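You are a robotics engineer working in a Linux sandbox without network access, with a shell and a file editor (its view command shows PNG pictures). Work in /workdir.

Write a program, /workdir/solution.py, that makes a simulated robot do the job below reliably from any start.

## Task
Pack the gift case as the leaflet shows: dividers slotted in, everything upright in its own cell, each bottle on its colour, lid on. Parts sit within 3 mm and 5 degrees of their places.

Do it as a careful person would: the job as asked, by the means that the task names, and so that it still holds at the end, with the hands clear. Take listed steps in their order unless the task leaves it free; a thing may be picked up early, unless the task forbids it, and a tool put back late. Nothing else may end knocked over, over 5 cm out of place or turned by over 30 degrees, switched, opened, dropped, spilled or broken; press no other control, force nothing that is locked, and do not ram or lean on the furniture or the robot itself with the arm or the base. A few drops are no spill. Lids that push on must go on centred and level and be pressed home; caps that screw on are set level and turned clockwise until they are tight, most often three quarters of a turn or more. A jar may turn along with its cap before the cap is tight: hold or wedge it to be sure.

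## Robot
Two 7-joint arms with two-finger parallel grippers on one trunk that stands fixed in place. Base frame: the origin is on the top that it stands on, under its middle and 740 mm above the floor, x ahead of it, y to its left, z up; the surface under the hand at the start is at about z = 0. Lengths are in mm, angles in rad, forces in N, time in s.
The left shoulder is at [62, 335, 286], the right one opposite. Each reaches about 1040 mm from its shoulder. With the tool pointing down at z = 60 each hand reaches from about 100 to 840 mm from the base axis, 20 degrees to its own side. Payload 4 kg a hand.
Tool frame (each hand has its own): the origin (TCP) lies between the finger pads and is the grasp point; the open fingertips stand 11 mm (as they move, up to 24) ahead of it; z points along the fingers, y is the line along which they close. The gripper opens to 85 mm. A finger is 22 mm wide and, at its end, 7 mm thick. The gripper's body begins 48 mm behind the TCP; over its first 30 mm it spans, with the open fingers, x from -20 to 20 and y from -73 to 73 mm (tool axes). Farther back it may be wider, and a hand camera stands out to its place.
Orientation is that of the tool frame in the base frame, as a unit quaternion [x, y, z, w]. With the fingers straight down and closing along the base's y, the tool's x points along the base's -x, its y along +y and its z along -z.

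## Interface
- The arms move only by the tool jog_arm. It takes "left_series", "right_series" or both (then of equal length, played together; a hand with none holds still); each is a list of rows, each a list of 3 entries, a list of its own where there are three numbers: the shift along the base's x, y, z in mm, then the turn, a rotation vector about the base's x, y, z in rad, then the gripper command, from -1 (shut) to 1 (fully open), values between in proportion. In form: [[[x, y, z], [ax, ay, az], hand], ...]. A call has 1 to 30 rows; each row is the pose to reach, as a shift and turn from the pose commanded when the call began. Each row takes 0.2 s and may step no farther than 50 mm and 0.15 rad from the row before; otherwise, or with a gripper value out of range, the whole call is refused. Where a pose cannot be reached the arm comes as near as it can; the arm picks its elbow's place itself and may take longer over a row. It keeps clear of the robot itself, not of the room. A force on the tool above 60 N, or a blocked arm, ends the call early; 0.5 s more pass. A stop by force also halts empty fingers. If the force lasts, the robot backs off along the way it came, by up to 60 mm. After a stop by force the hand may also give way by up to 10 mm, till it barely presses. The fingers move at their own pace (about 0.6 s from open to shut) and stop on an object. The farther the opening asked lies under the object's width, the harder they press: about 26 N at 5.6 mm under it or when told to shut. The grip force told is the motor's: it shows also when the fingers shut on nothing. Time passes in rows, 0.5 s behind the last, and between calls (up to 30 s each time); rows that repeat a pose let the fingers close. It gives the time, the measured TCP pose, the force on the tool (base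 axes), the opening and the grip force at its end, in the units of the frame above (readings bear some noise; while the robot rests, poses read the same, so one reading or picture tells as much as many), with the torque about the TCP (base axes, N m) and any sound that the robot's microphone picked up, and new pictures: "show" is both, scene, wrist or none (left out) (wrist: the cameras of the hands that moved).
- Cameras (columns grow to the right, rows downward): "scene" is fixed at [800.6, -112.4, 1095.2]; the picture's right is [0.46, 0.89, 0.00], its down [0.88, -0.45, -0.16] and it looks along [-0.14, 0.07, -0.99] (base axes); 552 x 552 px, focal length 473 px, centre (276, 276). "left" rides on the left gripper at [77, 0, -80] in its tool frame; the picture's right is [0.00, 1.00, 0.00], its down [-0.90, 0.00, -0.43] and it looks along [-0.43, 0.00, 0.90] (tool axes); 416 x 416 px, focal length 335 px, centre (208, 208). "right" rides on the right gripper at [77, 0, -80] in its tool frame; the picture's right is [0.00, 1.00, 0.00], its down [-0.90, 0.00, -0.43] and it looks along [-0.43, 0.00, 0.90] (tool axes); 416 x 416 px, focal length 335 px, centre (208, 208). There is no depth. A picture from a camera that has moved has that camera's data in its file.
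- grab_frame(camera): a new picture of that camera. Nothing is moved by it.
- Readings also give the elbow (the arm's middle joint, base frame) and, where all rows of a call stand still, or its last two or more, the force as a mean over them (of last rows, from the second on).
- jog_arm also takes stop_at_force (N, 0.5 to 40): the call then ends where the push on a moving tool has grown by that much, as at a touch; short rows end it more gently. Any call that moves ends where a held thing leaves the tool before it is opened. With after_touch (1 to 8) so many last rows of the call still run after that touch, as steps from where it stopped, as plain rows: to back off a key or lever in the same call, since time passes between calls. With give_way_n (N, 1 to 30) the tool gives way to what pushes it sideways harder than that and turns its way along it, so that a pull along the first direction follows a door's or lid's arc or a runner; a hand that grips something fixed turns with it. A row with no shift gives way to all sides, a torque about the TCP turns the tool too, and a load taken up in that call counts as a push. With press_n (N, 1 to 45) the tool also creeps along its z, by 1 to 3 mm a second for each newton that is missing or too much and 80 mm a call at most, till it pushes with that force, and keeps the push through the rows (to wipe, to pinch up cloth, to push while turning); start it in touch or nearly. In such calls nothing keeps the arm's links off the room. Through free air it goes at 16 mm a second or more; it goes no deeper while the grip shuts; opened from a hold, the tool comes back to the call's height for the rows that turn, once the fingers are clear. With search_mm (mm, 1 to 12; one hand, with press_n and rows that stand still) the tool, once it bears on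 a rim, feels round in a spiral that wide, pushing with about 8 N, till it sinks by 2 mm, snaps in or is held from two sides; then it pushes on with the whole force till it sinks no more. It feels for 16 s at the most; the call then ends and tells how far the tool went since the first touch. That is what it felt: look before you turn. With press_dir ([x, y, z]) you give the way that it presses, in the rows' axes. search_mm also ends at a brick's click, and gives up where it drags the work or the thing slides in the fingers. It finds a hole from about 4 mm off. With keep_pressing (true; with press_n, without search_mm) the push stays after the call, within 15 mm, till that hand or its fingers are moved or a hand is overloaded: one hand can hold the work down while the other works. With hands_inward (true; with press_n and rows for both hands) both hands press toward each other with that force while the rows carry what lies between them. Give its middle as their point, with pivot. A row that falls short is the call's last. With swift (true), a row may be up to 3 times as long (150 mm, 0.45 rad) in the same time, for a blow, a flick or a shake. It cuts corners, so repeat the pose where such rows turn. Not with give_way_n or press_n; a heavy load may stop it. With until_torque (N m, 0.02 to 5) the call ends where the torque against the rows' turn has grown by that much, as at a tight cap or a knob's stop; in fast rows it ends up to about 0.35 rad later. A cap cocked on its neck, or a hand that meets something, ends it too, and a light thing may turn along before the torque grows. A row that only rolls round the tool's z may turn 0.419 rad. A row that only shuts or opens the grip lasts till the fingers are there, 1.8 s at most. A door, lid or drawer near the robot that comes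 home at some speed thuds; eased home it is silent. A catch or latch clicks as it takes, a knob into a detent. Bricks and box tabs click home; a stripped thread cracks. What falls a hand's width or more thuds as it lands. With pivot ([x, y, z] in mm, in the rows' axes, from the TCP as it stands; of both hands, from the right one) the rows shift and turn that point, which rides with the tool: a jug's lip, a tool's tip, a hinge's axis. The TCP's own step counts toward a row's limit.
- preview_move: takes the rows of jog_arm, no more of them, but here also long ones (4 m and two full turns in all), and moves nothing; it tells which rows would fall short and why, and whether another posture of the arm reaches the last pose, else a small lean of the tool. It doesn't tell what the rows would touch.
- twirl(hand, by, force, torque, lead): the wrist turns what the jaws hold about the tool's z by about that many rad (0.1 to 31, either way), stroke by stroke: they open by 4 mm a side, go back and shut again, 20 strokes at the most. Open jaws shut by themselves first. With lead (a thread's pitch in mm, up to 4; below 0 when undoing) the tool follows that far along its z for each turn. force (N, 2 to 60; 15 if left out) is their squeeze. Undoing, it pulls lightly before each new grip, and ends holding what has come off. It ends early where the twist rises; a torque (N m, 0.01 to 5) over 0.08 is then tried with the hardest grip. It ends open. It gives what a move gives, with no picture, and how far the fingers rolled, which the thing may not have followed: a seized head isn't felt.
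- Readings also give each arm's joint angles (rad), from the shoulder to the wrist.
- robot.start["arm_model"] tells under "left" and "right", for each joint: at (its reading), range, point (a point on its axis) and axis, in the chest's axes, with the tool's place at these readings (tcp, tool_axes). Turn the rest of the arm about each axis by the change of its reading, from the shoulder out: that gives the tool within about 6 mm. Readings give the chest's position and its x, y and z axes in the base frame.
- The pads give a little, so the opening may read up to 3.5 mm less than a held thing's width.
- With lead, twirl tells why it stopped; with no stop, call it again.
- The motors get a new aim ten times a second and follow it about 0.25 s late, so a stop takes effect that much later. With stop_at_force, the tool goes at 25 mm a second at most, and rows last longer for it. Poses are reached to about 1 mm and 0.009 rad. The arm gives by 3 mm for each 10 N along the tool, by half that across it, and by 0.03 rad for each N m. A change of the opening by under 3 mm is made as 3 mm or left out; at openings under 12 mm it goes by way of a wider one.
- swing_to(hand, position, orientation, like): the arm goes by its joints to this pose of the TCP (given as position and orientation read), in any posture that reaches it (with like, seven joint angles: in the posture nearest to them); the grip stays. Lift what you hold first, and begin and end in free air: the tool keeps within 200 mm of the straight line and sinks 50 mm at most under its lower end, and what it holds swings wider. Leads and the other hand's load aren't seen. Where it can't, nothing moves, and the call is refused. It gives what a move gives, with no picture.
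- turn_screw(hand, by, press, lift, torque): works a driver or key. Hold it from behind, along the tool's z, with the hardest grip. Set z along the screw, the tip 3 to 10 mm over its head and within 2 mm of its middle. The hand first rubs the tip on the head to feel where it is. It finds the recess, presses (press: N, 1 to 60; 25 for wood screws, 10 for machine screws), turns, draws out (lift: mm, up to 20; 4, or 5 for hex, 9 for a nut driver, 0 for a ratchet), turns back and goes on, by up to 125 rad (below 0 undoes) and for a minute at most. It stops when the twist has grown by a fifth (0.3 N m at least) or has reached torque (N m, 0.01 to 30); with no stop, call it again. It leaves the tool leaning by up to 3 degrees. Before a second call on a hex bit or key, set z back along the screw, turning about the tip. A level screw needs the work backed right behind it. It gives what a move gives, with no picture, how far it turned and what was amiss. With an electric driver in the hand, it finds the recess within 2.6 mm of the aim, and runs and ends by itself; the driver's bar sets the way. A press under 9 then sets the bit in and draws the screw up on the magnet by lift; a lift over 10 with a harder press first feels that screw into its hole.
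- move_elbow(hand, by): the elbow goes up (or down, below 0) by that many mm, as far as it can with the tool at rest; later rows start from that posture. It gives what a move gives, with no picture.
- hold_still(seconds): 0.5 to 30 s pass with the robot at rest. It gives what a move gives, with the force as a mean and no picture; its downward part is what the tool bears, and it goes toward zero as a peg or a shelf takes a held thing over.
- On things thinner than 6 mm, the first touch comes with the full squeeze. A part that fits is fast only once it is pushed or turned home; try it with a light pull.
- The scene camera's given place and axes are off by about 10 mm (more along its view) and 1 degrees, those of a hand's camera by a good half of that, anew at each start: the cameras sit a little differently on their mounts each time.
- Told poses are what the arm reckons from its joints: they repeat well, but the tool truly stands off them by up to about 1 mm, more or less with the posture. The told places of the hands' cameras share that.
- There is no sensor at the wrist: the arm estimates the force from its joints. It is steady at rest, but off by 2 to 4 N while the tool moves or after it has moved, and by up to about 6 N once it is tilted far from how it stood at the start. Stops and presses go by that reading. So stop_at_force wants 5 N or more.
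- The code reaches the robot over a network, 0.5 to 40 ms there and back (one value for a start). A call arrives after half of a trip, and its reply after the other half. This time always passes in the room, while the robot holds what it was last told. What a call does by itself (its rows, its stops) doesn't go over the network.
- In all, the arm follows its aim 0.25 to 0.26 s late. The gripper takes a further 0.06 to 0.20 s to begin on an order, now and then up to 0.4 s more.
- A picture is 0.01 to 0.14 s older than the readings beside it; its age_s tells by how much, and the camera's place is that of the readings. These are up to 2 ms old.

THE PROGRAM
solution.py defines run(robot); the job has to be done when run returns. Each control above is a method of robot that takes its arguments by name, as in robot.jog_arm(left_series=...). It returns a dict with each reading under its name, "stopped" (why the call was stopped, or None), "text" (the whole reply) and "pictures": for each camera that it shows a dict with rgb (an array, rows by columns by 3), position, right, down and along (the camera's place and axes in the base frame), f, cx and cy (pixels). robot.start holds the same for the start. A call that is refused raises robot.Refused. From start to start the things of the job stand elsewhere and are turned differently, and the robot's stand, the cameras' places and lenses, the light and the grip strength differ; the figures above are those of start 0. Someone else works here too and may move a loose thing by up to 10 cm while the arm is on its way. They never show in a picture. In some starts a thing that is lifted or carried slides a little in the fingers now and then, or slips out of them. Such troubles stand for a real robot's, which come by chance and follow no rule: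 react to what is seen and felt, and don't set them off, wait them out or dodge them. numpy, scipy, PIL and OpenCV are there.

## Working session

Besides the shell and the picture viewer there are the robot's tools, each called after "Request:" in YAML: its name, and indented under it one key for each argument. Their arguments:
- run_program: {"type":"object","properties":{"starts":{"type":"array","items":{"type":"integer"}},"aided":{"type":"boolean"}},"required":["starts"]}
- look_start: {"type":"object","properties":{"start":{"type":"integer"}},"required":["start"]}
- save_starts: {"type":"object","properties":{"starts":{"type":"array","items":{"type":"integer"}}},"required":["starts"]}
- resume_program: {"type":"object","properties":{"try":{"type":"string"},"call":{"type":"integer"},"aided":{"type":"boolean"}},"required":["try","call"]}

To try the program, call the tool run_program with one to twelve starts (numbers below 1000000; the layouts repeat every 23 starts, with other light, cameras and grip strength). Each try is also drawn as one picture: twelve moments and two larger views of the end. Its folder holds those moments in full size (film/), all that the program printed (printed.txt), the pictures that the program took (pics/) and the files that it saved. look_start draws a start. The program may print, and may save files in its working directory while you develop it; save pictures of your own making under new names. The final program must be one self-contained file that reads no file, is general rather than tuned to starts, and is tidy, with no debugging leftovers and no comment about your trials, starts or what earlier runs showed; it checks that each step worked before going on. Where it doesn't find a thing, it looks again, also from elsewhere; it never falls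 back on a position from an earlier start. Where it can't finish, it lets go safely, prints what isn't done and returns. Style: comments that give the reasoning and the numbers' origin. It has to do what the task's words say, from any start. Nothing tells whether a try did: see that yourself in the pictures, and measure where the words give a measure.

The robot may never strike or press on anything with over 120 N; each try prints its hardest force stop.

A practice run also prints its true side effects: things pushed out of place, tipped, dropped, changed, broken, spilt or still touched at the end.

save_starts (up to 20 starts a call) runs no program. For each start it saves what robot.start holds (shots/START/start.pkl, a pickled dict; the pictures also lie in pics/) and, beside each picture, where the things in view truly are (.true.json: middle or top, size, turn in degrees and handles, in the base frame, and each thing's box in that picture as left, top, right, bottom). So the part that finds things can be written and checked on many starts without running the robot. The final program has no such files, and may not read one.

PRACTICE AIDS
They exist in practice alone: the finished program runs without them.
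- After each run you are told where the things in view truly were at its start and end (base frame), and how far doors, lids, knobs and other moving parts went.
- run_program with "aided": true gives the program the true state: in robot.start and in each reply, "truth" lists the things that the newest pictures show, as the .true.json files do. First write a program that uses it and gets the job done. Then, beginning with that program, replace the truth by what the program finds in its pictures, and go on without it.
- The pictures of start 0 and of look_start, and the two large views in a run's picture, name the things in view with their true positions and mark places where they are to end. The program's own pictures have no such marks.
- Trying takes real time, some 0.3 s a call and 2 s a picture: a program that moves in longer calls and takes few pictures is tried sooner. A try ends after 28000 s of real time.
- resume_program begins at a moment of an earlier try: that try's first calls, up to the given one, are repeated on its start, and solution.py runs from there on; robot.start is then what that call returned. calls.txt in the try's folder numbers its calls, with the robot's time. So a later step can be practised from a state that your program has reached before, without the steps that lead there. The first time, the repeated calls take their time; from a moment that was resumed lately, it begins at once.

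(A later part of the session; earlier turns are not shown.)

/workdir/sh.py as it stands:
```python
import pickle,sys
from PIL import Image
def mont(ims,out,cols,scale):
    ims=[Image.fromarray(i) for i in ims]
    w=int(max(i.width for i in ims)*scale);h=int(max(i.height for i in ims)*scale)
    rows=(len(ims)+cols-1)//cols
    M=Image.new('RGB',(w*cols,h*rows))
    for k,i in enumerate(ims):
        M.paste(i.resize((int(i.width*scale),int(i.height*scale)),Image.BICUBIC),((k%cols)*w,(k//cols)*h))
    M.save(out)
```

```bash
cd /workdir && cat src/30_vision*
```

```text
# ------------------------------------------------------------------------------------------
# Vision: things are first searched for in top-down maps, then fitted edge by edge
# ------------------------------------------------------------------------------------------

# A hand camera's place in its tool frame as the robot's data sheet gives it (columns: the
# picture's right, its down, its line of sight). The true mount is calibrated at run time.
NOMINAL_MOUNT = pose((77, 0, -80), [[0, -0.9022, -0.4314], [1, 0, 0], [0, -0.4314, 0.9022]])


def fingers(opening):
    """The fingers in the tool frame, with 2 mm to spare for the doubt about the mount."""
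    tip = fingertip(opening) + 2
    inner = max(opening / 2 - 2, 0)
    return [box for side in (-1, 1) for box in (
        Box((-13, side * inner, -20), (13, side * (opening / 2 + 15), tip)),
        Box((-22, side * inner, -80), (22, side * (opening / 2 + 45), tip - 38)))]


def fingertip(opening):
    """How far the tips stand ahead of the TCP: 24 mm when shut, 11 mm when fully open."""
    return 24 - 13 * (opening / 85) ** 2


class View:
    """A hand camera's picture together with the pose that it was taken from."""

    def __init__(self, hand, reply):
        picture = reply["pictures"][hand.side]
        # The camera's axes are told with more digits than the tool's quaternion.
        axes = np.array([picture["right"], picture["down"], picture["along"]]).T
        self.tool = pose(reply[hand.side + "_position"],
                         Rotation.from_matrix(axes @ NOMINAL_MOUNT[:3, :3].T).as_matrix())
        self.hand = hand
        self.rgb = np.asarray(picture["rgb"], np.float32)
        # Exposure differs between cameras, so edges are judged at a common brightness.
        gain = np.clip(128 / (self.rgb.mean() + 1), 0.7, 3.0)
        self.smooth = cv2.GaussianBlur(self.rgb * np.float32(gain), (0, 0), 0.7)
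        self.focal = picture["f"]
        self.centre = np.array([picture["cx"], picture["cy"]]) - 0.5
        self.fingers = [box.within(self.tool) for box in fingers(reply[hand.side + "_width"])]

    @property
    def camera(self):
        return self.tool @ self.hand.mount

    def project(self, points, camera=None):
        camera = self.camera if camera is None else camera
        local = (points - camera[:3, 3]) @ camera[:3, :3]
        return local[..., :2] / np.maximum(local[..., 2:], 1.0) * self.focal + self.centre

    def sees(self, points, solids=(), camera=None):
        camera = self.camera if camera is None else camera
        pixels = self.project(points, camera)
        seen = ((pixels > 3) & (pixels < np.array(self.rgb.shape[1::-1]) - 4)).all(1)
        for solid in [*self.fingers, *solids]:
            if seen.any():
                seen[seen] = ~solid.hides(points[seen], camera[:3, 3])
        return seen

    def colours(self, points, solids=()):
        """The colours at those of the points that are in sight."""
        pixels = np.round(self.project(points[self.sees(points, solids)])).astype(int)
        return self.rgb[pixels[:, 1], pixels[:, 0]]

    def find_edges(self, pixels, normals, reach):
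        """For each pixel, the offset along its normal to the best edge within reach (NaN: none)."""
        step = 0.25
        offsets = np.arange(-reach - 1, reach + 1 + step / 2, step)
        profile = 0
        for aside in (-1.2, 0, 1.2):  # three parallel lines average the grain out
            start = pixels + aside * normals[:, ::-1] * (1, -1)
            grid = (start[:, None] + offsets[:, None] * normals[:, None]).astype(np.float32)
            profile = profile + cv2.remap(self.smooth, grid, None, cv2.INTER_CUBIC,
                                          borderMode=cv2.BORDER_REPLICATE) / 3
        slope = np.linalg.norm(profile[:, 4:] - profile[:, :-4], axis=2)  # per pixel
        offsets = offsets[4:-4]
        before, here, after = slope[:, :-4], slope[:, 2:-2], slope[:, 4:]
        peak = (here >= slope[:, 1:-3]) & (here >= slope[:, 3:-1]) & (here > 5)  # grain stays under 5
        merit = peak * here / (here + 15) * np.exp(-0.7 * (offsets / reach) ** 2)
        rows, best = np.arange(len(pixels)), merit.argmax(1)
        a, b, c = before[rows, best], here[rows, best], after[rows, best]
        fine = np.clip(step * (c - a) / np.maximum(2 * b - a - c, 1e-6), -step, step)
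        return np.where(peak[rows, best], offsets[best] + fine, np.nan)


class Fit:
    """Fits parameters so that shapes' edges fall on the edges in pictures.

    `stage(x)` lists what is to be matched as (view, camera pose, shape, shape's pose). `doubt`
    is the standard deviation of each parameter about its start value. The search along each
    edge's normal narrows through `reaches` (pixels), and stray edges are weighted down.
    """

    def __init__(self, stage, start, doubt, reaches, solids=()):
        start, doubt = np.array(start, float), np.array(doubt, float)
        self.stage, self.x = stage, start.copy()
        for reach in reaches:
            self.match(reach, solids)
            for _ in range(3):
                miss = self.misses(self.x)
                slopes = np.array([self.misses(self.x + 1e-3 * d) - miss for d in np.diag(doubt)]) * 1e3
                # Neighbouring samples err alike, so each counts as no better than 0.6 px.
                weighted = slopes / (1 + (3.5 * miss / reach) ** 2) ** 2 / max(0.6, reach / 3) ** 2
                normal = weighted @ slopes.T + np.eye(len(doubt))
                self.x = self.x - doubt * np.linalg.solve(
                    normal, weighted @ miss + (self.x - start) / doubt)
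        self.match(2.0, solids)
        hits = np.split(abs(self.misses(self.x)) < 0.9, np.cumsum([len(m[0]) for m in self.matches])[:-1])
        self.hits = np.array([hit.sum() for hit in hits])

    def match(self, reach, solids):
        entries = self.stage(self.x)
        self.matches, self.in_sight = [], np.zeros(len(entries), int)
        for k, (view, camera, shape, frame) in enumerate(entries):
            blocking = [*solids] + [solid.within(where) for other, _, thing, where in entries
                                    if other is view for solid in thing.solids]
            edges = moved(frame, shape.edges)
            pixels = view.project(edges[:, :3], camera)
            along = view.project(edges[:, :3] + edges[:, 3:], camera) - pixels
            # An edge seen almost end on (under 0.25 px a mm) has no usable direction.
            chosen = np.flatnonzero(shape.shows(carry(inverse(frame), camera[:3, 3]))
                                    & (np.linalg.norm(along, axis=1) > 0.25))
            chosen = chosen[view.sees(edges[chosen, :3], blocking, camera)]
            normals = unit(along[chosen, ::-1] * (1, -1))
            offsets = view.find_edges(pixels[chosen], normals, reach) if len(chosen) else np.zeros(0)
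            found = ~np.isnan(offsets)
            targets = pixels[chosen] + offsets[:, None] * normals
            self.matches.append((shape.edges[chosen[found], :3], targets[found], normals[found]))
            self.in_sight[k] = len(chosen)

    def misses(self, x):
        return np.concatenate([
            ((view.project(carry(frame, points), camera) - targets) * normals).sum(1)
            for (view, camera, _, frame), (points, targets, normals) in zip(self.stage(x), self.matches)])

    def support(self, entries=slice(None)):
        """The share of the edges in sight that the pictures bear out; 0 with too few in sight."""
        in_sight = self.in_sight[entries].sum()
        return self.hits[entries].sum() / in_sight if in_sight >= 12 else 0.0

    def least_support(self, entries):
        """The same for the worst of those entries that have a fair number of edges in sight."""
        return min([hits / count for hits, count in zip(self.hits[entries], self.in_sight[entries]) if count >= 60],
                   default=self.support(entries))


class EdgeMaps:
    """Several pictures' edges, laid on level planes over the table and averaged.

    Edges that lie in such a plane fall on each other, while all others smear out. A cell holds
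    strength and direction as (cos 2a, sin 2a), so that light-dark and dark-light count alike.
    Edges are taken at every mm, and then pooled in cells of 2 mm.
    """

    def __init__(self, views, blur):
        self.views, self.blur, self.planes = views, blur, {}
        self.fine = np.stack(np.meshgrid(np.arange(260.0, 780), np.arange(-600.0, 680), indexing="ij"), -1)
        self.grid = self.fine[::2, ::2]
        self.free = np.ones(self.grid.shape[:2], bool)

    def plane(self, z):
        if z not in self.planes:
            size = self.fine.shape[:2]
            points = np.dstack([self.fine, np.full(size, z)])
            coarse = points[2::4, 2::4]
            total, count = np.zeros((*size, 2), np.float32), np.zeros(size, np.float32)
            for view in self.views:
                seen = view.sees(coarse.reshape(-1, 3)).reshape(coarse.shape[:2])
                if not seen.any():
                    continue
                seen = cv2.resize(cv2.erode(seen.astype(np.float32), np.ones((2, 2))), size[::-1])
                x, y, width, height = cv2.boundingRect((seen > 0).astype(np.uint8))
                window = np.s_[max(y - 2, 0):y + height + 2, max(x - 2, 0):x + width + 2]
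                flat = cv2.remap(view.smooth, view.project(points[window]).astype(np.float32), None,
                                 cv2.INTER_LINEAR, borderMode=cv2.BORDER_REPLICATE)
                gx, gy = np.gradient(flat, axis=(0, 1))
                doubled = np.dstack([(gx * gx - gy * gy).sum(2), 2 * (gx * gy).sum(2)])
                strength = np.linalg.norm(doubled, axis=2, keepdims=True)
                total[window] += seen[window][..., None] * doubled / (strength + 8.0 ** 2)  # half at 8 levels a mm
                count += seen
            self.planes[z] = cv2.GaussianBlur(total / (count[..., None] + 0.3), (0, 0), self.blur)[::2, ::2]
        return self.planes[z]

    def score(self, edges, yaw):
        """How well level edges match, from -1 to 1, with their origin in each cell."""
        edges = moved(upright(0, 0, 0, yaw), edges)
        half = np.ceil(abs(edges[:, :2]).max(0) / 2).astype(int)
        total = 0
        for z in np.unique(edges[:, 2]):
            level = edges[edges[:, 2] == z]
            stencil = np.zeros((*(2 * half + 1), 2), np.float32)
            cells = np.round(level[:, :2] / 2).astype(int) + half
            np.add.at(stencil, tuple(cells.T),
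                      np.c_[level[:, 4] ** 2 - level[:, 3] ** 2, -2 * level[:, 3] * level[:, 4]])
            padded = np.pad(self.plane(z), [(half[0],) * 2, (half[1],) * 2, (0, 0)])
            total = total + cv2.matchTemplate(padded, stencil, cv2.TM_CCORR)
        return total / len(edges)

    def occupy(self, thing):
        """Keeps later searches 12 mm clear of a thing's footprint."""
        own = (self.grid - place_of(thing.frame)[:2]) @ thing.frame[:2, :2]
        self.free &= (abs(own) > thing.half + 12).any(2)

    def matches(self, edges, yaws, count, apart):
        """Yields the best matches as (score, pose), best first and `apart` mm from each other."""
        best, best_yaw = np.full(self.free.shape, -1.0), np.zeros(self.free.shape)
        for yaw in yaws:
            score = self.score(edges, yaw)
            best_yaw[score > best] = yaw
            best = np.maximum(best, score)
        for _ in range(count):
            best[~self.free] = -1
            cell = np.unravel_index(best.argmax(), best.shape)
            yield best[cell], upright(*self.grid[cell], MAT, best_yaw[cell])
            best[np.linalg.norm(self.grid - self.grid[cell], axis=2) < apart] = -1
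```

```bash
cd /workdir && cat src/35_bench* src/40_hand*
```

```text
# ------------------------------------------------------------------------------------------
# The bench: where everything stands
# ------------------------------------------------------------------------------------------

class Trouble(Exception):
    """A step cannot be done."""


class Missing(Trouble):
    def __init__(self, thing):
        super().__init__(f"the {thing.name} is not where it was last seen")
        self.thing = thing


def tone(colours):
    """Colours on a scale where hue counts fully, and exposure by a third."""
    logs = np.log(np.asarray(colours, float) + 10)
    return logs - 0.65 * logs.mean(-1, keepdims=True)


def median_colour(samples):
    samples = np.vstack(samples)
    return np.median(samples, 0) if len(samples) else np.full(3, 128.0)


class Bench:
    def __init__(self):
        self.parts = leaflet()
        self.case = Case([place_of(part.seat)[:2] for part in self.parts
                          if isinstance(part, Item) and part.name != "measure"])

    def loose(self, kind=Part):
        return [part for part in self.parts if isinstance(part, kind) and not part.packed]

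    def where(self, thing):
        return self.case.frame @ thing.seat if thing is not self.case and thing.packed else thing.frame

    def solids(self, *but):
        return [solid.within(self.where(thing)) for thing in [self.case, *self.parts]
                if thing not in but and thing.frame is not None for solid in thing.shape.solids]

    def refit(self, thing, views, frame=None, judged=slice(None)):
        """Measures an upright thing anew near a pose; false if the `judged` views do not show it.
        The wider search is a second choice, since it can take one edge for another."""
        frame = thing.frame if frame is None else frame
        doubt = (4, 4, 0.5, 1e-4 if isinstance(thing, Item) else 0.03)
        solids, fits = self.solids(thing), []
        for reaches in ((4, 3, 2, 1.5), (14, 10, 7, 5, 3, 2, 1.5)):
            fits.append(Fit(lambda x: [(view, view.camera, thing.shape, frame @ upright(*x)) for view in views],
                            np.zeros(4), doubt, reaches, solids))
            if fits[-1].support(judged) > 0.7:
                break
        fit = max(fits, key=lambda fit: fit.support(judged))
        x, y, _, yaw = fit.x
        LOG("refit", thing.name, len(fits), place_of(frame @ upright(x, y)), fit.x, round(fit.support(judged), 2), fit.in_sight[-2:])
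        if fit.support(judged) >= thing.proof:
            thing.frame = frame @ upright(x, y, 0, yaw)
        return fit.support(judged) >= thing.proof

    def sight(self, part, frame, views, slides):
        """Measures the case together with a part in or above it, and gives the part's pose.

        Only their places relative to each other matter. The first view sets the frame; a second
        one, from the other arm, may be off by that arm's own error (0.7 mm, 4 mrad). The part
        may have slid along the fingers or pivoted between them, so several starts are tried.
        """
        grip = pose((part.height - part.depth / 2) * UP)

        def stage(x):
            cameras = [views[0].camera] + [view.camera @ pose(x[10:13], x[13:]) for view in views[1:]]
            placed = frame @ grip @ pose(x[4:7], x[7:10]) @ inverse(grip)
            return [(view, camera, shape, where) for view, camera in zip(views, cameras)
                    for shape, where in ((self.case.shape, upright(*x[:4])), (part.shape, placed))]

        of_case, of_part = np.s_[0::2], np.s_[1::2]
        doubt = [3, 3, 0.5, 0.02, 1.5, 1, 4, 0.015, 0.04, 0.015] + ([0.7] * 3 + [0.004] * 3) * len(views[1:])
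        starts = [(0, slide, pivot) for pivot in (0, 0.04, -0.04) for slide in slides] + [(-4, 0, 0), (4, 0, 0)]
        solids, fits = self.solids(self.case, part) + views[0].fingers * len(views[1:]), []
        for along, slide, pivot in starts:
            start = np.zeros(len(doubt))
            start[[0, 1, 2, 3, 4, 6, 8]] = *place_of(self.case.frame), yaw_of(self.case.frame), along, slide, pivot
            fits.append(Fit(stage, start, doubt, (7, 5, 3, 2, 1.5, 1.5), solids))
            if min(fits[-1].support(of_case), fits[-1].support(of_part)) > 0.82:
                break
        fit = max(fits, key=lambda fit: fit.support(of_case) + fit.support(of_part))
        LOG("sight", len(fits), "sup", fit.hits / np.maximum(fit.in_sight, 1), fit.in_sight, "dcase", fit.x[:3] - place_of(self.case.frame),
            round(1e3 * (fit.x[3] - yaw_of(self.case.frame)), 1), "dpart", fit.x[4:7], (fit.x[7:10] * 1e3).round())
        if fit.least_support(of_case) < self.case.proof:
            raise Missing(self.case)
        self.case.frame = upright(*fit.x[:2], MAT, fit.x[3])
        if fit.support(of_part) < part.proof:
            raise Missing(part)
        return raised(stage(fit.x)[1][3], MAT - fit.x[2])

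    def misplacement(self, part, frame):
        """How a pose differs from a part's seat: its foot in the seat's axes, and its tilt."""
        offset = inverse(self.case.frame @ part.seat) @ frame
        return place_of(offset), np.arccos(min(offset[2, 2], 1.0))

    def spot_case(self, views, yaws, rises=(0,)):
        """Where the empty case seems to be to cameras that are not calibrated, hence in blurred maps.
        To a camera that is off along its line of sight, it seems higher or lower as well."""
        maps = EdgeMaps(views, 2.5)
        score, frame = max(((score, raised(frame, rise)) for rise in rises for score, frame in maps.matches(
            moved(pose(rise * UP), self.case.marks), yaws, 1, 0)), key=lambda match: match[0])
        LOG("spot", score, place_of(frame), yaw_of(frame))
        # The black dot tells which way round it stands; the place across from it is white.
        dark, light = (median_colour([view.colours(carry(frame, circle(0, row * PITCH / 2, FLOOR, 5)[:, :3]))
                                      for view in views]).sum() for row in (1, -1))
        return frame if dark < light else frame @ upright(0, 0, 0, np.pi)

    def calibrate(self, hand, around, others):
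        """Fits a hand camera's mount together with the case; false if the pictures disagree.

        In pictures from `around` the case, an error of the mount turns with the hand while the
        case stays, which tells the two apart. Its first estimate is refined on the dots, which lie
        too far apart to be taken for each other, and then on all edges in all pictures.
        """
        hand.mount = NOMINAL_MOUNT
        yaws = yaw_of(self.case.frame) + np.linspace(-0.06, 0.06, 5)
        seeming = [self.spot_case([view], yaws, (-12, 0, 12)) for view in around]
        first = np.linalg.lstsq(np.vstack([np.c_[np.eye(3, 2), -view.camera[:3, :3]] for view in around]),
                                np.concatenate([place_of(frame) - MAT * UP for frame in seeming]), rcond=None)[0]
        x = [*first[:2], MAT, yaw_of(seeming[0]), *first[2:], 0, 0, 0]
        for views, shape, reaches in ((around, Shape(self.case.dots, self.case.shape.solids), (10, 8, 5, 3, 2)),
                                      (around + others, self.case.shape, (3, 2, 1.5, 1.5))):
            fit = Fit(lambda x: [(view, view.tool @ NOMINAL_MOUNT @ pose(x[4:7], x[7:]), shape, upright(*x[:4]))
                                 for view in views], x, [10, 10, 1, 0.05] + [6] * 3 + [0.015] * 3, reaches)
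            x = fit.x
        LOG("calibrate", hand.side, x[:4], x[4:7], x[7:] * 1e3, round(fit.support(), 2), fit.least_support(np.s_[:len(around)]), first)
        if fit.least_support(np.s_[:len(around)]) < 0.75:
            return False
        hand.mount, self.case.frame = NOMINAL_MOUNT @ pose(x[4:7], x[7:]), upright(*x[:2], MAT, x[3])
        return True

    def find_case(self, views, maps):
        """Finds the case again; false if it is not seen. Nobody turns it right round."""
        if self.refit(self.case, views):
            return True
        yaws = yaw_of(self.case.frame) + np.arange(-1, 1, 0.02)
        return any(self.refit(self.case, views, frame)
                   for _, frame in maps.matches(self.case.marks, yaws, 12, 10))

    def find_all(self, views):
        """Finds the case and all loose parts afresh. A part that is not seen is left without a pose."""
        for part in self.loose():
            part.frame = None
        maps = EdgeMaps(views, 1.2)
        if not self.find_case(views, maps):
            return
        maps.occupy(self.case)
        self.find_alike(self.loose(Lid), views, maps)
        self.find_items(self.loose(Item), views, maps)
        short = self.loose(ShortDivider)
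        self.find_alike([part for part in self.loose(Divider) if part not in short], views, maps)
        self.find_alike(short, views, maps)

    def find_alike(self, parts, views, maps):
        """Gives parts of one oblong shape the best matches that a fit bears out."""
        if parts:
            yaws = np.arange(0, np.pi, 2.2 / parts[0].half[0])  # the ends stay within the maps' blur
            matches = maps.matches(parts[0].marks, yaws, len(parts) + 6, 15)
            for part in parts:
                if any(self.refit(part, views, frame) for _, frame in matches):
                    maps.occupy(part)

    def find_items(self, items, views, maps):
        """Finds the round tops, and shares them out among the items by colour."""
        if not items:
            return
        marks = np.vstack(list({item.height: item.marks for item in items}.values()))
        # True tops score 0.5 or more, anything else under 0.3.
        matches = list(maps.matches(marks, [0], len(items), 28))
        frames = [frame for score, frame in matches if score > 0.33]
        if not frames:
            return
        known = self.solids()
        seen = [self.colours_at(frame, views, known + [Cylinder(19.5, 0, 94, other) for other in frames
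                                                       if other is not frame]) for frame in frames]
        apart = np.linalg.norm(tone(seen)[:, None] - tone([item.colours for item in items]), axis=3)
        costs = apart @ (1.0, 0.5)  # tops are often overexposed
        LOG("tops", np.array([s for s, _ in matches]))
        pairs = list(zip(*linear_sum_assignment(costs)))
        LOG("costs", np.array([costs[a, b] for a, b in pairs]), "margin", min([costs[a, d] + costs[c, b] - costs[a, b] - costs[c, d] for a, b in pairs for c, d in pairs if a != c] or [9]).__round__(2))
        for found, item in pairs:
            items[item].frame = frames[found]
        for item in items:
            if item.frame is not None and self.refit(item, views):
                maps.occupy(item)
            else:
                item.frame = None

    @staticmethod
    def colours_at(frame, views, solids):
        """The colours of the side and the top of whichever item stands at a place."""
        sides, tops = [np.zeros((0, 3))], []
        for view in views:
            eye = carry(inverse(frame), place_of(view.camera))
            tops.append(view.colours(carry(frame, circle(0, 0, 90, 5, 8)[:, :3]), solids))
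            if np.hypot(*eye[:2]) > 0.25 * eye[2]:  # from steeper above, the shoulder hides the label
                angles = np.arctan2(eye[1], eye[0]) + np.linspace(-0.7, 0.7, 5)
                points = [(14 * np.cos(angle), 14 * np.sin(angle), z) for angle in angles for z in range(12, 37, 6)]
                sides.append(view.colours(carry(frame, points), solids))
        return median_colour(sides), median_colour(tops)

# ------------------------------------------------------------------------------------------
# The arms
# ------------------------------------------------------------------------------------------

class Slipped(Trouble):
    """The held thing has left the fingers."""


POINTING_DOWN = pose(turn=np.diag([-1.0, 1.0, -1.0]))
CAMERA_TILT = 0.446    # between the line of sight and the fingers
WRIST_BACK = 310       # from the TCP to the wrist's centre, by the arm model
WRIST_REACH = 722      # from the shoulder to the wrist: 735 stretched out, less a margin
HEADINGS = (-0.25, 5.0)  # the wrist joint's range as a yaw of the left hand; mirrored for the right


def tool_pose(place, yaw, lean=0.0):
    """The fingers pointing down. At yaw 0 the camera is on the robot's side and looks away from
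    it; a positive lean tips the line of sight toward the vertical."""
    return upright(*place, yaw) @ pose(turn=(0, lean, 0)) @ POINTING_DOWN


class Hand:
    """One arm. Moves are planned from the measured pose, so errors never add up."""

    def __init__(self, robot, side, readings):
        self.robot, self.side, self.readings = robot, side, readings
        self.sign = 1 if side == "left" else -1
        self.shoulder = np.array([62.0, self.sign * 335.0, 286.0])
        self.mount = NOMINAL_MOUNT
        self.opening = 85.0
        self.held = None  # the pose of what it holds, in the tool frame

    def reading(self, name):
        return np.array(self.readings[f"{self.side}_{name}"], float)

    @property
    def tool(self):
        return pose(self.reading("position"), Rotation.from_quat(self.reading("orientation")).as_matrix())

    def heading(self, frame):
        """A tool pose's yaw, unwrapped so that its cut lies in the wrist's dead angle."""
        quaternion = Rotation.from_matrix((frame @ POINTING_DOWN)[:3, :3]).as_quat()
        middle = self.sign * np.mean(HEADINGS)
        return middle + wrap(2 * np.arctan2(quaternion[2], quaternion[3]) - middle)

    def stretch(self, frame):
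        return np.linalg.norm(carry(frame, (0, 0, -WRIST_BACK)) - self.shoulder)

    def reaches(self, *frames):
        return all(self.stretch(frame) <= WRIST_REACH
                   and HEADINGS[0] <= self.sign * self.heading(frame) <= HEADINGS[1] for frame in frames)

    def aimed(self, target, distance, yaw, slant, row=0.1):
        """The tool pose whose camera looks at a point from `slant` off the vertical. The point
        lies `row` rad above the picture's centre, since the fingers fill the lower corners."""
        frame = tool_pose((0, 0, 0), yaw, CAMERA_TILT - slant - row)
        sight = np.array([np.cos(yaw) * np.sin(slant), np.sin(yaw) * np.sin(slant), -np.cos(slant)])
        frame[:3, 3] = target - distance * sight - place_of(frame @ self.mount)
        return frame

    def send(self, rows, **options):
        """Plays rows of (shift, turn) and gives the reply."""
        grip = self.opening / 42.5 - 1
        series = [[[float(v) for v in shift], [float(v) for v in turn], grip] for shift, turn in rows]
        reply = self.robot.jog_arm(**{self.side + "_series": series}, **options)
        self.readings.update(reply)
        if self.held is not None and (self.reading("width") < 1.0 or "left the tool" in (reply["stopped"] or "")):
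            self.held = None
            raise Slipped("it slipped out of the fingers")
        return reply

    def move(self, goal, step=45.0):
        """Goes straight to a pose through free air, starting and ending gently."""
        start = self.tool
        yaws = np.array([self.heading(start), self.heading(goal)])
        tilts = np.array([turn_between(tool_pose((0, 0, 0), yaw), frame)
                          for yaw, frame in zip(yaws, (start, goal))])
        places = np.array([place_of(start), place_of(goal)])
        angle = abs(yaws[1] - yaws[0]) + np.linalg.norm(tilts[1] - tilts[0])
        # A cosine ramp peaks at pi / 2 of its mean speed; a row may turn 0.15 rad at most.
        count = int(np.pi / 2 * max(np.linalg.norm(places[1] - places[0]) / step, angle / 0.14)) + 1
        path = []
        for share in (1 - np.cos(np.pi * np.arange(1, count + 1) / count)) / 2:
            mix = np.array([1 - share, share])
            path.append(pose(mix @ places, mix @ tilts) @ tool_pose((0, 0, 0), mix @ yaws))
        for first in range(0, count, 22):  # 22 rows stay under half a turn
            part = path[first:first + 22]
            reply = self.send([(place_of(f) - place_of(start), turn_between(start, f)) for f in part])
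            if reply["stopped"]:
                raise Trouble(f"the {self.side} arm was stopped: {reply['stopped']}")
            start = part[-1]
        if np.linalg.norm(place_of(self.tool) - places[1]) > 12:
            raise Trouble(f"the {self.side} arm cannot reach {np.round(places[1])}")

    def nudge(self, shift, turn=(0, 0, 0), step=4.0, touch=None):
        """A slow move from the commanded pose; true if it ended at a push of `touch` newtons."""
        count = min(30, int(max(np.linalg.norm(shift) / step, np.linalg.norm(turn) / 0.05)) + 1)
        rows = [(np.multiply(shift, k / count), np.multiply(turn, k / count)) for k in range(1, count + 1)]
        return bool(self.send(rows, **({"stop_at_force": touch} if touch else {}))["stopped"])

    def lower(self, goal, step=4.0, touch=6):
        """Goes slowly to a pose close by, feeling for obstacles; true if it met one."""
        return self.nudge(place_of(goal) - place_of(self.tool), step=step, touch=touch)

    def rise(self, height, step=25.0):
        if self.tool[2, 3] < height - 2:
            self.move(raised(self.tool, height - self.tool[2, 3]), step)

    def settle(self, held, goal, tolerance):
        """Brings a frame that rides with the tool to a goal, more finely than single moves can.

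        The arm makes no step under about 1 mm or 0.009 rad, but reads its pose far better. So each
        correction is made by way of a small detour, until a reading is good.
        """
        for _ in range(6):
            now = self.tool @ held
            shift, turn = place_of(goal) - place_of(now), turn_between(now, goal)
            LOG("     settle", shift, turn * 1e3)
            turn[abs(turn) < (0.007, 0.007, 0.004)] = 0
            if not turn.any() and np.hypot(*shift[:2]) < tolerance and abs(shift[2]) < 1.5:
                break
            shift -= np.cross(turn, place_of(now) - place_of(self.tool))
            shift[abs(shift) < (tolerance / 2, tolerance / 2, 0.7)] = 0
            # Under 1 mm, much of the error is the last move's chance, which the next won't repeat.
            shift -= np.clip(0.5 * shift, -0.3, 0.3)
            detour = shift - np.sign(shift) * (2, 2, 0) + UP, turn - 0.02 * np.sign(turn)
            self.send([detour, detour, (shift, turn)])

    def set_opening(self, opening):
        """Opens or shuts the fingers, and gives the width that they come to."""
        self.opening, self.held = float(opening), None
        self.send([((0, 0, 0), (0, 0, 0))] * 3)
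        return float(self.reading("width"))

    def look(self):
        """A picture is up to 0.14 s older than the readings, so it is taken after a pause."""
        return View(self, self.send([((0, 0, 0), (0, 0, 0))], show="wrist"))

    def resting_pose(self):
        """Out of the other arm's way, and well above the leaflet (275 mm high)."""
        return tool_pose((450, self.sign * 430, 340), self.sign * np.pi / 2)

    def rest(self):
        if np.linalg.norm(place_of(self.tool) - place_of(self.resting_pose())) > 5:
            self.rise(230)
            self.move(self.resting_pose())

    def unwind(self):
        """Swings to the resting pose in the elbow-up posture that HEADINGS holds for."""
        goal = self.resting_pose()
        posture = (-0.6, 0.45, -0.7, 1.4, 0.3, 1.5, 1.4)  # both arms read alike in mirrored postures
        self.readings.update(self.robot.swing_to(
            hand=self.side, position=place_of(goal).tolist(), like=list(posture),
            orientation=Rotation.from_matrix(goal[:3, :3]).as_quat().tolist()))
```

```bash
cd /workdir && cat src/50_job*; cat devwrap.py mk.py ed.py sm.py dev.py
```

```text
# ------------------------------------------------------------------------------------------
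# The job
# ------------------------------------------------------------------------------------------

CARRY = 125.0     # a carried part's foot clears everything; the tallest, a packed bottle, is at 108
CLEAR = 120.0     # and so do empty fingertips
LOOK = 175.0      # the TCP's height for looking and for travel with empty fingers
HOVER = 6.0       # the gap under a part while it is lined up
OBSERVER = np.radians(50)  # the bearing from the case to the watching camera, and its slant


def clear_of_leaflet(tool):
    """Whether camera and knuckles stay 25 mm in front of the leaflet, which stands at x = 330 at
    the most and leans back by 0.6 mm a mm."""
    x, _, z = carry(tool, [(100, 0, -80), (0, 75, -60), (0, -75, -60)]).T
    return (x > 330 - 0.6 * z + 25).all()


class Job:
    def __init__(self, robot):
        readings = dict(robot.start)
        self.left, self.right = self.hands = [Hand(robot, side, readings) for side in ("left", "right")]
        self.bench = Bench()
        self.scans = 0

    def other(self, hand):
        return self.left if hand is self.right else self.right

    def run(self):
        for hand in self.hands:
            hand.unwind()
            hand.set_opening(85)
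        self.calibrate()
        for _ in range(len(self.bench.parts) + 6):  # a few parts may have to be done twice
            if len(self.bench.loose()) == 1:
                self.inspect_contents()
            if not self.bench.loose():
                return
            self.pack(self.bench.loose()[0])

    # -- Looking round ---------------------------------------------------------------------

    def scan(self, hand):
        """Pictures of a hand's half of the table from straight above, each time from new places."""
        aside = 25 * (self.scans // 2 % 3)
        self.scans += 1
        hand.rest()
        views, rows = [], (520, 380, 240, 100, -40)
        for x, y in [(440, y) for y in rows] + [(580, y) for y in rows[::-1]]:
            hand.move(hand.aimed((x - aside / 2, hand.sign * (y + aside), 100), 330, hand.sign * np.pi / 2, 0, 0))
            views.append(hand.look())
        hand.rest()
        return views

    def calibrate(self):
        """Calibrates both hand cameras on the case, seen from all four sides, and finds the parts."""
        for _ in range(3):
            views = self.scan(self.left) + self.scan(self.right)
            self.bench.case.frame = self.bench.spot_case(views, np.arange(0, np.pi, 0.03))
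            if all(self.bench.calibrate(hand, self.circle_case(hand), [view for view in views if view.hand is hand])
                   for hand in self.hands):
                return self.bench.find_all(views)
        raise Missing(self.bench.case)

    def circle_case(self, hand):
        views = []
        for quarter in range(4):
            goal = hand.aimed(carry(self.bench.case.frame, FLOOR * UP), 290, hand.sign * quarter * np.pi / 2, 0.36)
            if hand.reaches(goal):
                hand.move(goal)
                views.append(hand.look())
        hand.rest()
        return views

    def survey(self):
        for hand in self.hands:
            hand.rest()
        self.bench.find_all(self.scan(self.left) + self.scan(self.right))

    # -- One part --------------------------------------------------------------------------

    def pack(self, part):
        for _ in range(6):
            LOG("=== pack", part.name)
            if part.frame is None:
                self.survey()
                continue
            hand, grip, yaw = self.plan(part)
            try:
                self.take(hand, part, grip)
                self.deliver(hand, part, yaw)
                if self.make_sure(hand, part):
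                    return
            except (Slipped, Missing) as trouble:
                print(f"Looking for the {part.name} again: {trouble}.")
                self.put_back(hand, part)
                part.frame = None
        raise Trouble(f"the {part.name} could not be " + ("found" if part.frame is None else "packed"))

    def plan(self, part):
        """Chooses the hand, its grip (the tool's pose in the part's frame) and its yaw in the case."""
        case = self.bench.case.frame
        seat = case @ part.seat
        place = (part.height - part.depth + fingertip(part.width)) * UP
        neighbours = np.array([place_of(self.bench.where(other))[:2] for other in self.bench.parts
                               if other is not part and isinstance(other, Item) and other.frame is not None])
        options = []
        if isinstance(part, Item):
            # Between the neighbours in the case there is most room along the diagonals.
            grips = [(hand, yaw, lean) for hand in self.hands for lean in (0, -0.1, 0.1, -0.2, 0.2)
                     for yaw in np.arange(24) * np.pi / 12]
            seat_yaws = yaw_of(case) + np.pi / 4 + np.arange(4) * np.pi / 2
        else:
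            # These lie on the right. The holding hand's camera keeps away from the watching hand.
            grips = [(self.right, yaw, 0) for yaw in (0, np.pi)]
            seat_yaws = [yaw for yaw in yaw_of(seat) + np.array([0, np.pi]) if np.cos(yaw - OBSERVER) > 0]
        for hand, yaw, lean in grips:
            grip = tool_pose(place, yaw, lean)
            at_part = part.frame @ grip
            if not (hand.reaches(at_part, raised(at_part, CARRY - MAT)) and clear_of_leaflet(at_part)):
                continue
            crowding = 0
            if len(neighbours):
                tips = carry(at_part, [(x, side * (part.opening / 2 + 12.5), 0) for x in (-11, 0, 11) for side in SIDES])
                gap = np.linalg.norm(tips[:, None, :2] - neighbours, axis=2).min() - 14
                crowding = max(0, 20 - gap) / 3
            for seat_yaw in seat_yaws:
                at_case = tool_pose(place_of(seat) + place + (CARRY - seat[2, 3]) * UP, seat_yaw, lean)
                if hand.reaches(at_case):
                    turn = abs(hand.heading(at_case) - hand.heading(at_part))
                    stretch = max(hand.stretch(at_part), hand.stretch(at_case))
                    awkward = abs(hand.sign * hand.heading(at_part) - np.pi / 2)
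                    cost = crowding + 20 * abs(lean) + 0.3 * (turn + awkward) + stretch / 100
                    options.append((cost, hand, grip, seat_yaw))
        if not options:
            raise Trouble(f"the {part.name} is out of reach")
        return min(options, key=lambda option: option[0])[1:]

    def take(self, hand, part, grip):
        """Looks at the part twice on the way down, grips it and lifts it straight up."""
        self.other(hand).rest()
        hand.rise(LOOK)
        hand.opening = part.opening
        # A long part needs distance to fit in the picture, and a divider shows its length only from aside.
        first = part.frame @ grip
        first[:3, 3] = first[0, 3] - 45 * isinstance(part, Divider), first[1, 3], LOOK + part.half[0]
        hand.move(first)
        views = []
        for gap in (part.depth + 12, 0):
            views.append(hand.look())
            if not self.bench.refit(part, views, judged=np.s_[-1:]):
                raise Missing(part)
            goal = raised(part.frame @ grip, gap)
            if gap:
                hand.move(raised(goal, max(CLEAR + fingertip(0) - goal[2, 3], 0)))
            else:
                hand.settle(np.eye(4), raised(goal, hand.tool[2, 3] - goal[2, 3]), 1.0)
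            if hand.lower(goal):
                raise Missing(part)
        width = hand.set_opening(0)
        if not max(part.width - 3.5, 1) <= width <= part.width + 1.5:  # the pads give by 3.5 at most
            hand.set_opening(part.opening)
            raise Missing(part)
        part.frame = part.facing(part.frame, hand.heading(hand.tool))
        hand.held = inverse(hand.tool) @ part.frame
        hand.rise(hand.tool[2, 3] + CARRY - part.frame[2, 3])

    def put_back(self, hand, part):
        """Sets a part that is still held down where it came from, and withdraws."""
        if hand.held is not None:
            hand.rise(hand.tool[2, 3] + CARRY - (hand.tool @ hand.held)[2, 3])
            self.other(hand).rest()
            hand.move(raised(part.frame, CARRY - part.frame[2, 3]) @ inverse(hand.held))
            for _ in range(5):  # a divider may have to be offered to its holder several times
                hand.lower(raised(part.frame, 25) @ inverse(hand.held))
                hand.settle(hand.held, raised(part.frame, 25), 0.3)
                hand.nudge(-26 * UP, step=1.5, touch=6)
                if (hand.tool @ hand.held)[2, 3] < part.frame[2, 3] + 6:
                    hand.set_opening(part.opening)
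                    break
            else:
                raise Trouble(f"the {part.name} is kept in hand, since it cannot be set down safely")
        hand.rise(LOOK)

    def seat(self, part, height, yaw):
        """A part's pose above its seat, for a hand that comes at a given yaw."""
        return part.facing(raised(self.bench.case.frame @ part.seat, height), yaw)

    def views_of(self, hand, part):
        """Dividers and the lid hide their own ends from the hand's camera, so the other hand watches."""
        return [hand.look()] if isinstance(part, Item) else [hand.look(), self.other(hand).look()]

    def measure(self, hand, part):
        """Measures how the part is held; gives its foot's place over the seat, and its tilt."""
        frame = self.bench.sight(part, hand.tool @ hand.held, self.views_of(hand, part), (0, -4, -8))
        hand.held = inverse(hand.tool) @ frame
        foot, tilt = self.bench.misplacement(part, frame)
        LOG("   foot", foot, "tilt", round(tilt * 1e3), "held", place_of(hand.held))
        return foot, tilt

    def deliver(self, hand, part, yaw):
        """Carries the held part to the case and leaves it in its seat."""
        other, height = self.other(hand), CARRY - MAT - part.seat[2, 3]
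        for _ in range(3):
            hand.move(self.seat(part, height, yaw) @ inverse(hand.held))
            if not isinstance(part, Item):
                other.opening = 85
                target = np.r_[place_of(self.seat(part, 0, yaw))[:2], part.height + 25]
                other.move(other.aimed(target, 310, OBSERVER + np.pi, OBSERVER))
            try:
                self.measure(hand, part)
                hand.settle(hand.held, self.seat(part, height, yaw), 1.5)
                return self.insert(hand, part, yaw)
            except Missing as trouble:
                if trouble.thing is not self.bench.case:
                    raise
                print(f"Looking round: {trouble}.")
                hand.rest()
                views = self.scan(other)
                self.bench.find_case(views, EdgeMaps(views, 1.2))
        raise Missing(self.bench.case)

    def insert(self, hand, part, yaw):
        """Lines the part up just above the case, lowers it in and lets go once it is down."""
        hover = part.entry + HOVER
        for _ in range(6):
            hand.lower(self.seat(part, hover, yaw) @ inverse(hand.held))
            for _ in range(3):
                hand.settle(hand.held, self.seat(part, hover, yaw), part.aim)
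                foot, tilt = self.measure(hand, part)
                if np.hypot(*foot[:2]) < 1.5 * part.aim and tilt < 0.015 and foot[2] > part.entry + 1:
                    break
            # A part that catches at one end pivots in the fingers before any force shows, so the
            # first few mm are checked by eye.
            if not hand.nudge((part.entered - foot[2]) * UP, step=1.0, touch=6):
                before = tilt
                foot, tilt = self.measure(hand, part)
                if foot[2] < part.entered + 3 and tilt < before + 0.015 and np.hypot(*foot[:2]) < 2.5:
                    hand.nudge((part.release - foot[2]) * UP, step=2.0, touch=part.push)
                    foot, tilt = self.bench.misplacement(part, hand.tool @ hand.held)
                    LOG("   down", foot)
                    if foot[2] < part.release + 6:  # it may have slid down a little meanwhile
                        hand.set_opening(part.opening)
                        return
            LOG("   BLOCKED")
            hand.nudge((hover + 4 - self.bench.misplacement(part, hand.tool @ hand.held)[0][2]) * UP)
            self.measure(hand, part)
        raise Trouble(f"the {part.name} does not go in")

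    def make_sure(self, hand, part):
        """Whether a part sits in its seat. A divider or the lid is pressed home if it stands high."""
        above = raised(hand.tool, max(LOOK - hand.tool[2, 3], 50))
        yaw = hand.heading(above)
        for _ in range(3):
            hand.move(above, 25)
            frame = self.bench.sight(part, self.seat(part, 0, yaw), self.views_of(hand, part), (0, 5, 11, 17))
            foot, tilt = self.bench.misplacement(part, frame)
            LOG("   seated", foot, "tilt", round(tilt * 1e3))
            part.packed = np.hypot(*foot[:2]) < 2.3 and foot[2] < 2 and tilt < 0.05
            if part.packed or isinstance(part, Item):
                part.frame = upright(*place_of(frame)[:2], MAT + part.seat[2, 3], yaw_of(frame))
                return part.packed
            hand.set_opening(0)
            top = place_of(self.seat(part, part.height + fingertip(0), yaw))
            hand.lower(pose(top + (foot[2] + 5) * UP))
            hand.lower(pose(top - 5 * UP), 1.0, part.push + 5)
        raise Trouble(f"the {part.name} does not go home")

    def inspect_contents(self):
        pass


def run(robot):
    job = Job(robot)
    try:
        job.run()
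    except Trouble as trouble:
        print(f"Stopped: {trouble}.")
    for hand in job.hands:
        hand.rest()
    left = [part.name for part in job.bench.loose()]
    print("Not done: " + ", ".join(left) + "." if left else "The case is packed and closed.")

# ---------------- development wrapper ----------------
import pickle as _pk, time as _tm, traceback as _tb
np.set_printoptions(precision=2,suppress=True,linewidth=220)
_LOGF=open('log.txt','w'); _REC=[]
def LOG(*a): print(*a,file=_LOGF,flush=True)
class _Rec:
    def __init__(s,r): s._r=r; s.start=r.start; s.Refused=r.Refused; s.n=0; _REC.append(('start',{},dict(r.start)))
    def __getattr__(s,name):
        f=getattr(s._r,name)
        def g(**kw):
            s.n+=1
            try: o=f(**kw)
            except Exception as e: LOG('#%d'%s.n,name,'REFUSED',e); _REC.append((name,kw,None)); raise
            _REC.append((name,kw,{k:v for k,v in o.items() if k!='text'}))
            side=kw.get('hand') or ('left' if 'left_series' in kw else 'right')
            extra=[k+':'+str(o[k])[:60] for k in o if 'reach' in k or 'sound' in k or 'short' in k or 'heard' in k]
            if side+'_position' in o: LOG('  #%d'%s.n,name[:3],side[0],o['t'],len(kw.get(side+'_series',[])),o[side+'_position'],'F',o[side+'_force'],'w',o[side+'_width'],{k:v for k,v in kw.items() if k in('stop_at_force','show','press_n')} or '',(o['stopped'] or '')[:90],*extra)
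            return o
        return g
_run=run
def run(robot):
    try: _run(_Rec(robot))
    except Exception: LOG(_tb.format_exc()); raise
    finally: _pk.dump(_REC,open('rec.pkl','wb'))
import glob,sys
src=''.join(open(f).read() for f in sorted(glob.glob('/workdir/src/*.py')))
for f in sys.argv[1:]: src+='\n'+open(f).read()
open('/workdir/solution.py','w').write(src.rstrip()+'\n')
def sub(f,a,b):
    s=open(f).read(); assert a in s,(f,a); open(f,'w').write(s.replace(a,b,1))
def between(f,a,b,new):
    s=open(f).read(); i=s.index(a); j=s.index(b,i) if b else len(s); open(f,'w').write(s[:i]+new+s[j:])
P,V,B,Hd,J=['/workdir/src/'+n+'.py' for n in('25_parts','30_vision','35_bench','40_hand','50_job')]
import sys,re,numpy as np
np.set_printoptions(precision=1,suppress=True,linewidth=200)
def arr(l,k=0): return np.array(re.findall(r'\[([^\]]*)\]',l)[k].replace(',',' ').split(),float)
for run in sys.argv[1:]:
    print('##',run)
    for blk in open(f'runs/{run}/log.txt').read().split('=== pack ')[1:]:
        L=blk.split('\n'); S=[arr(l) for l in L if l.startswith('sight')]; N=[arr(l,1) for l in L if l.startswith('sight')]
        rf=[float(re.findall(r'\] ([\d.]+) \[',l)[-1]) for l in L if l.startswith('refit')]
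        g=lambda key:[l for l in L if l.strip().startswith(key)]
        held=[arr(l,1) for l in g('foot')]
        print(f'{L[0][:15]:15}','rf',min(rf,default=0),'n',len(S),'sup',*(np.round(np.min(S,0),2) if S else []),'edges',*(np.min(N,0).astype(int) if S else []),'B'*len(g('BLOCKED')),
              'held',*(held[-1:]),'down',*[arr(l)[2].round(1) for l in g('down')],'seat',*[f"{arr(l)}{l.split('tilt')[1]}" for l in g('seated')])
import glob,pickle,time,sys
exec(''.join(open(f).read() for f in sorted(glob.glob('/workdir/src/*.py'))))
from ld import load
def LOG(*a):
    if VERB: print(*a)
VERB=[1]
from sh import mont
np.set_printoptions(precision=2,suppress=True,linewidth=200)
class H:
    def __init__(s,side): s.side=side; s.mount=NOMINAL_MOUNT.copy()
def draw(view,shapes,scale=2,camera=None,solids=()):
    im=cv2.resize(view.rgb.astype(np.uint8),None,fx=scale,fy=scale,interpolation=cv2.INTER_CUBIC)
    sol=[*solids]+[s for sh in shapes for s in sh.solids]
    for sh,col in zip(shapes,[(0,255,255),(255,0,255),(0,255,0),(255,0,0),(0,0,255)]*9):
        P=sh.edges[:,:3]; P=P[view.sees(P,sol,camera)]
        for u in view.project(P,camera): cv2.circle(im,tuple(np.round(((u+.5)*scale-.5)*16).astype(int)),12,col,-1,cv2.LINE_AA,4)
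    return im
from ld import rec,pics
NAMES={'measure':'bar measure','recipe tube':'recipe tube','green bottle':'mint','yellow bottle':'lemon','orange bottle':'ginger','red bottle':'cherry','blue bottle':'lavender','purple bottle':'elder','brown bottle':'cinnamon','cream bottle':'vanilla','lid':'lid','long divider':'long'}
def truth(start):
    import json
    T=[]
    for c in ('scene','left','right'): T+=json.load(open(f'/workdir/shots/{start%23}/pics/000_{c}.true.json'))['things']
    return T
def draw(view,shapes,scale=2,camera=None,solids=()):
    camera=view.camera if camera is None else camera
    im=cv2.resize(view.rgb.astype(np.uint8),None,fx=scale,fy=scale,interpolation=cv2.INTER_CUBIC)
    sol=[*solids]+[s for sh in shapes for s in sh.solids]
    for sh,col in zip(shapes,[(0,255,255),(255,0,255),(0,255,0),(255,0,0),(0,0,255)]*9):
        P=sh.edges[sh.shows(camera[:3,3]),:3]; P=P[view.sees(P,sol,camera)]
        for u in view.project(P,camera): cv2.circle(im,tuple(np.round(((u+.5)*scale-.5)*16).astype(int)),12,col,-1,cv2.LINE_AA,4)
    return im
def replay(run):
    """hands with calibrated mounts, and views by call number"""
    import re
    R=rec(run); hs={s:H(s) for s in('left','right')}
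    for l in open(f'/workdir/runs/{run}/log.txt'):
        if l.startswith('calibrate'):
            g=[np.array(a.split(),float) for a in re.findall(r'\[([^\]]*)\]',l)]; hs[l.split()[1]].mount=NOMINAL_MOUNT@pose(g[1],g[2]/1e3); C=g[0]
    return R,{i:View(hs[s],o) for i,s,o in pics(R)},C
def crop(im,view,point,size,scale=2):
    u=((view.project(np.array([point],float))[0]+.5)*scale).astype(int); im=np.pad(im,((size,size),(size,size),(0,0)))
    return im[u[1]+size//2:u[1]+size//2+size,u[0]+size//2:u[0]+size//2+size]
```

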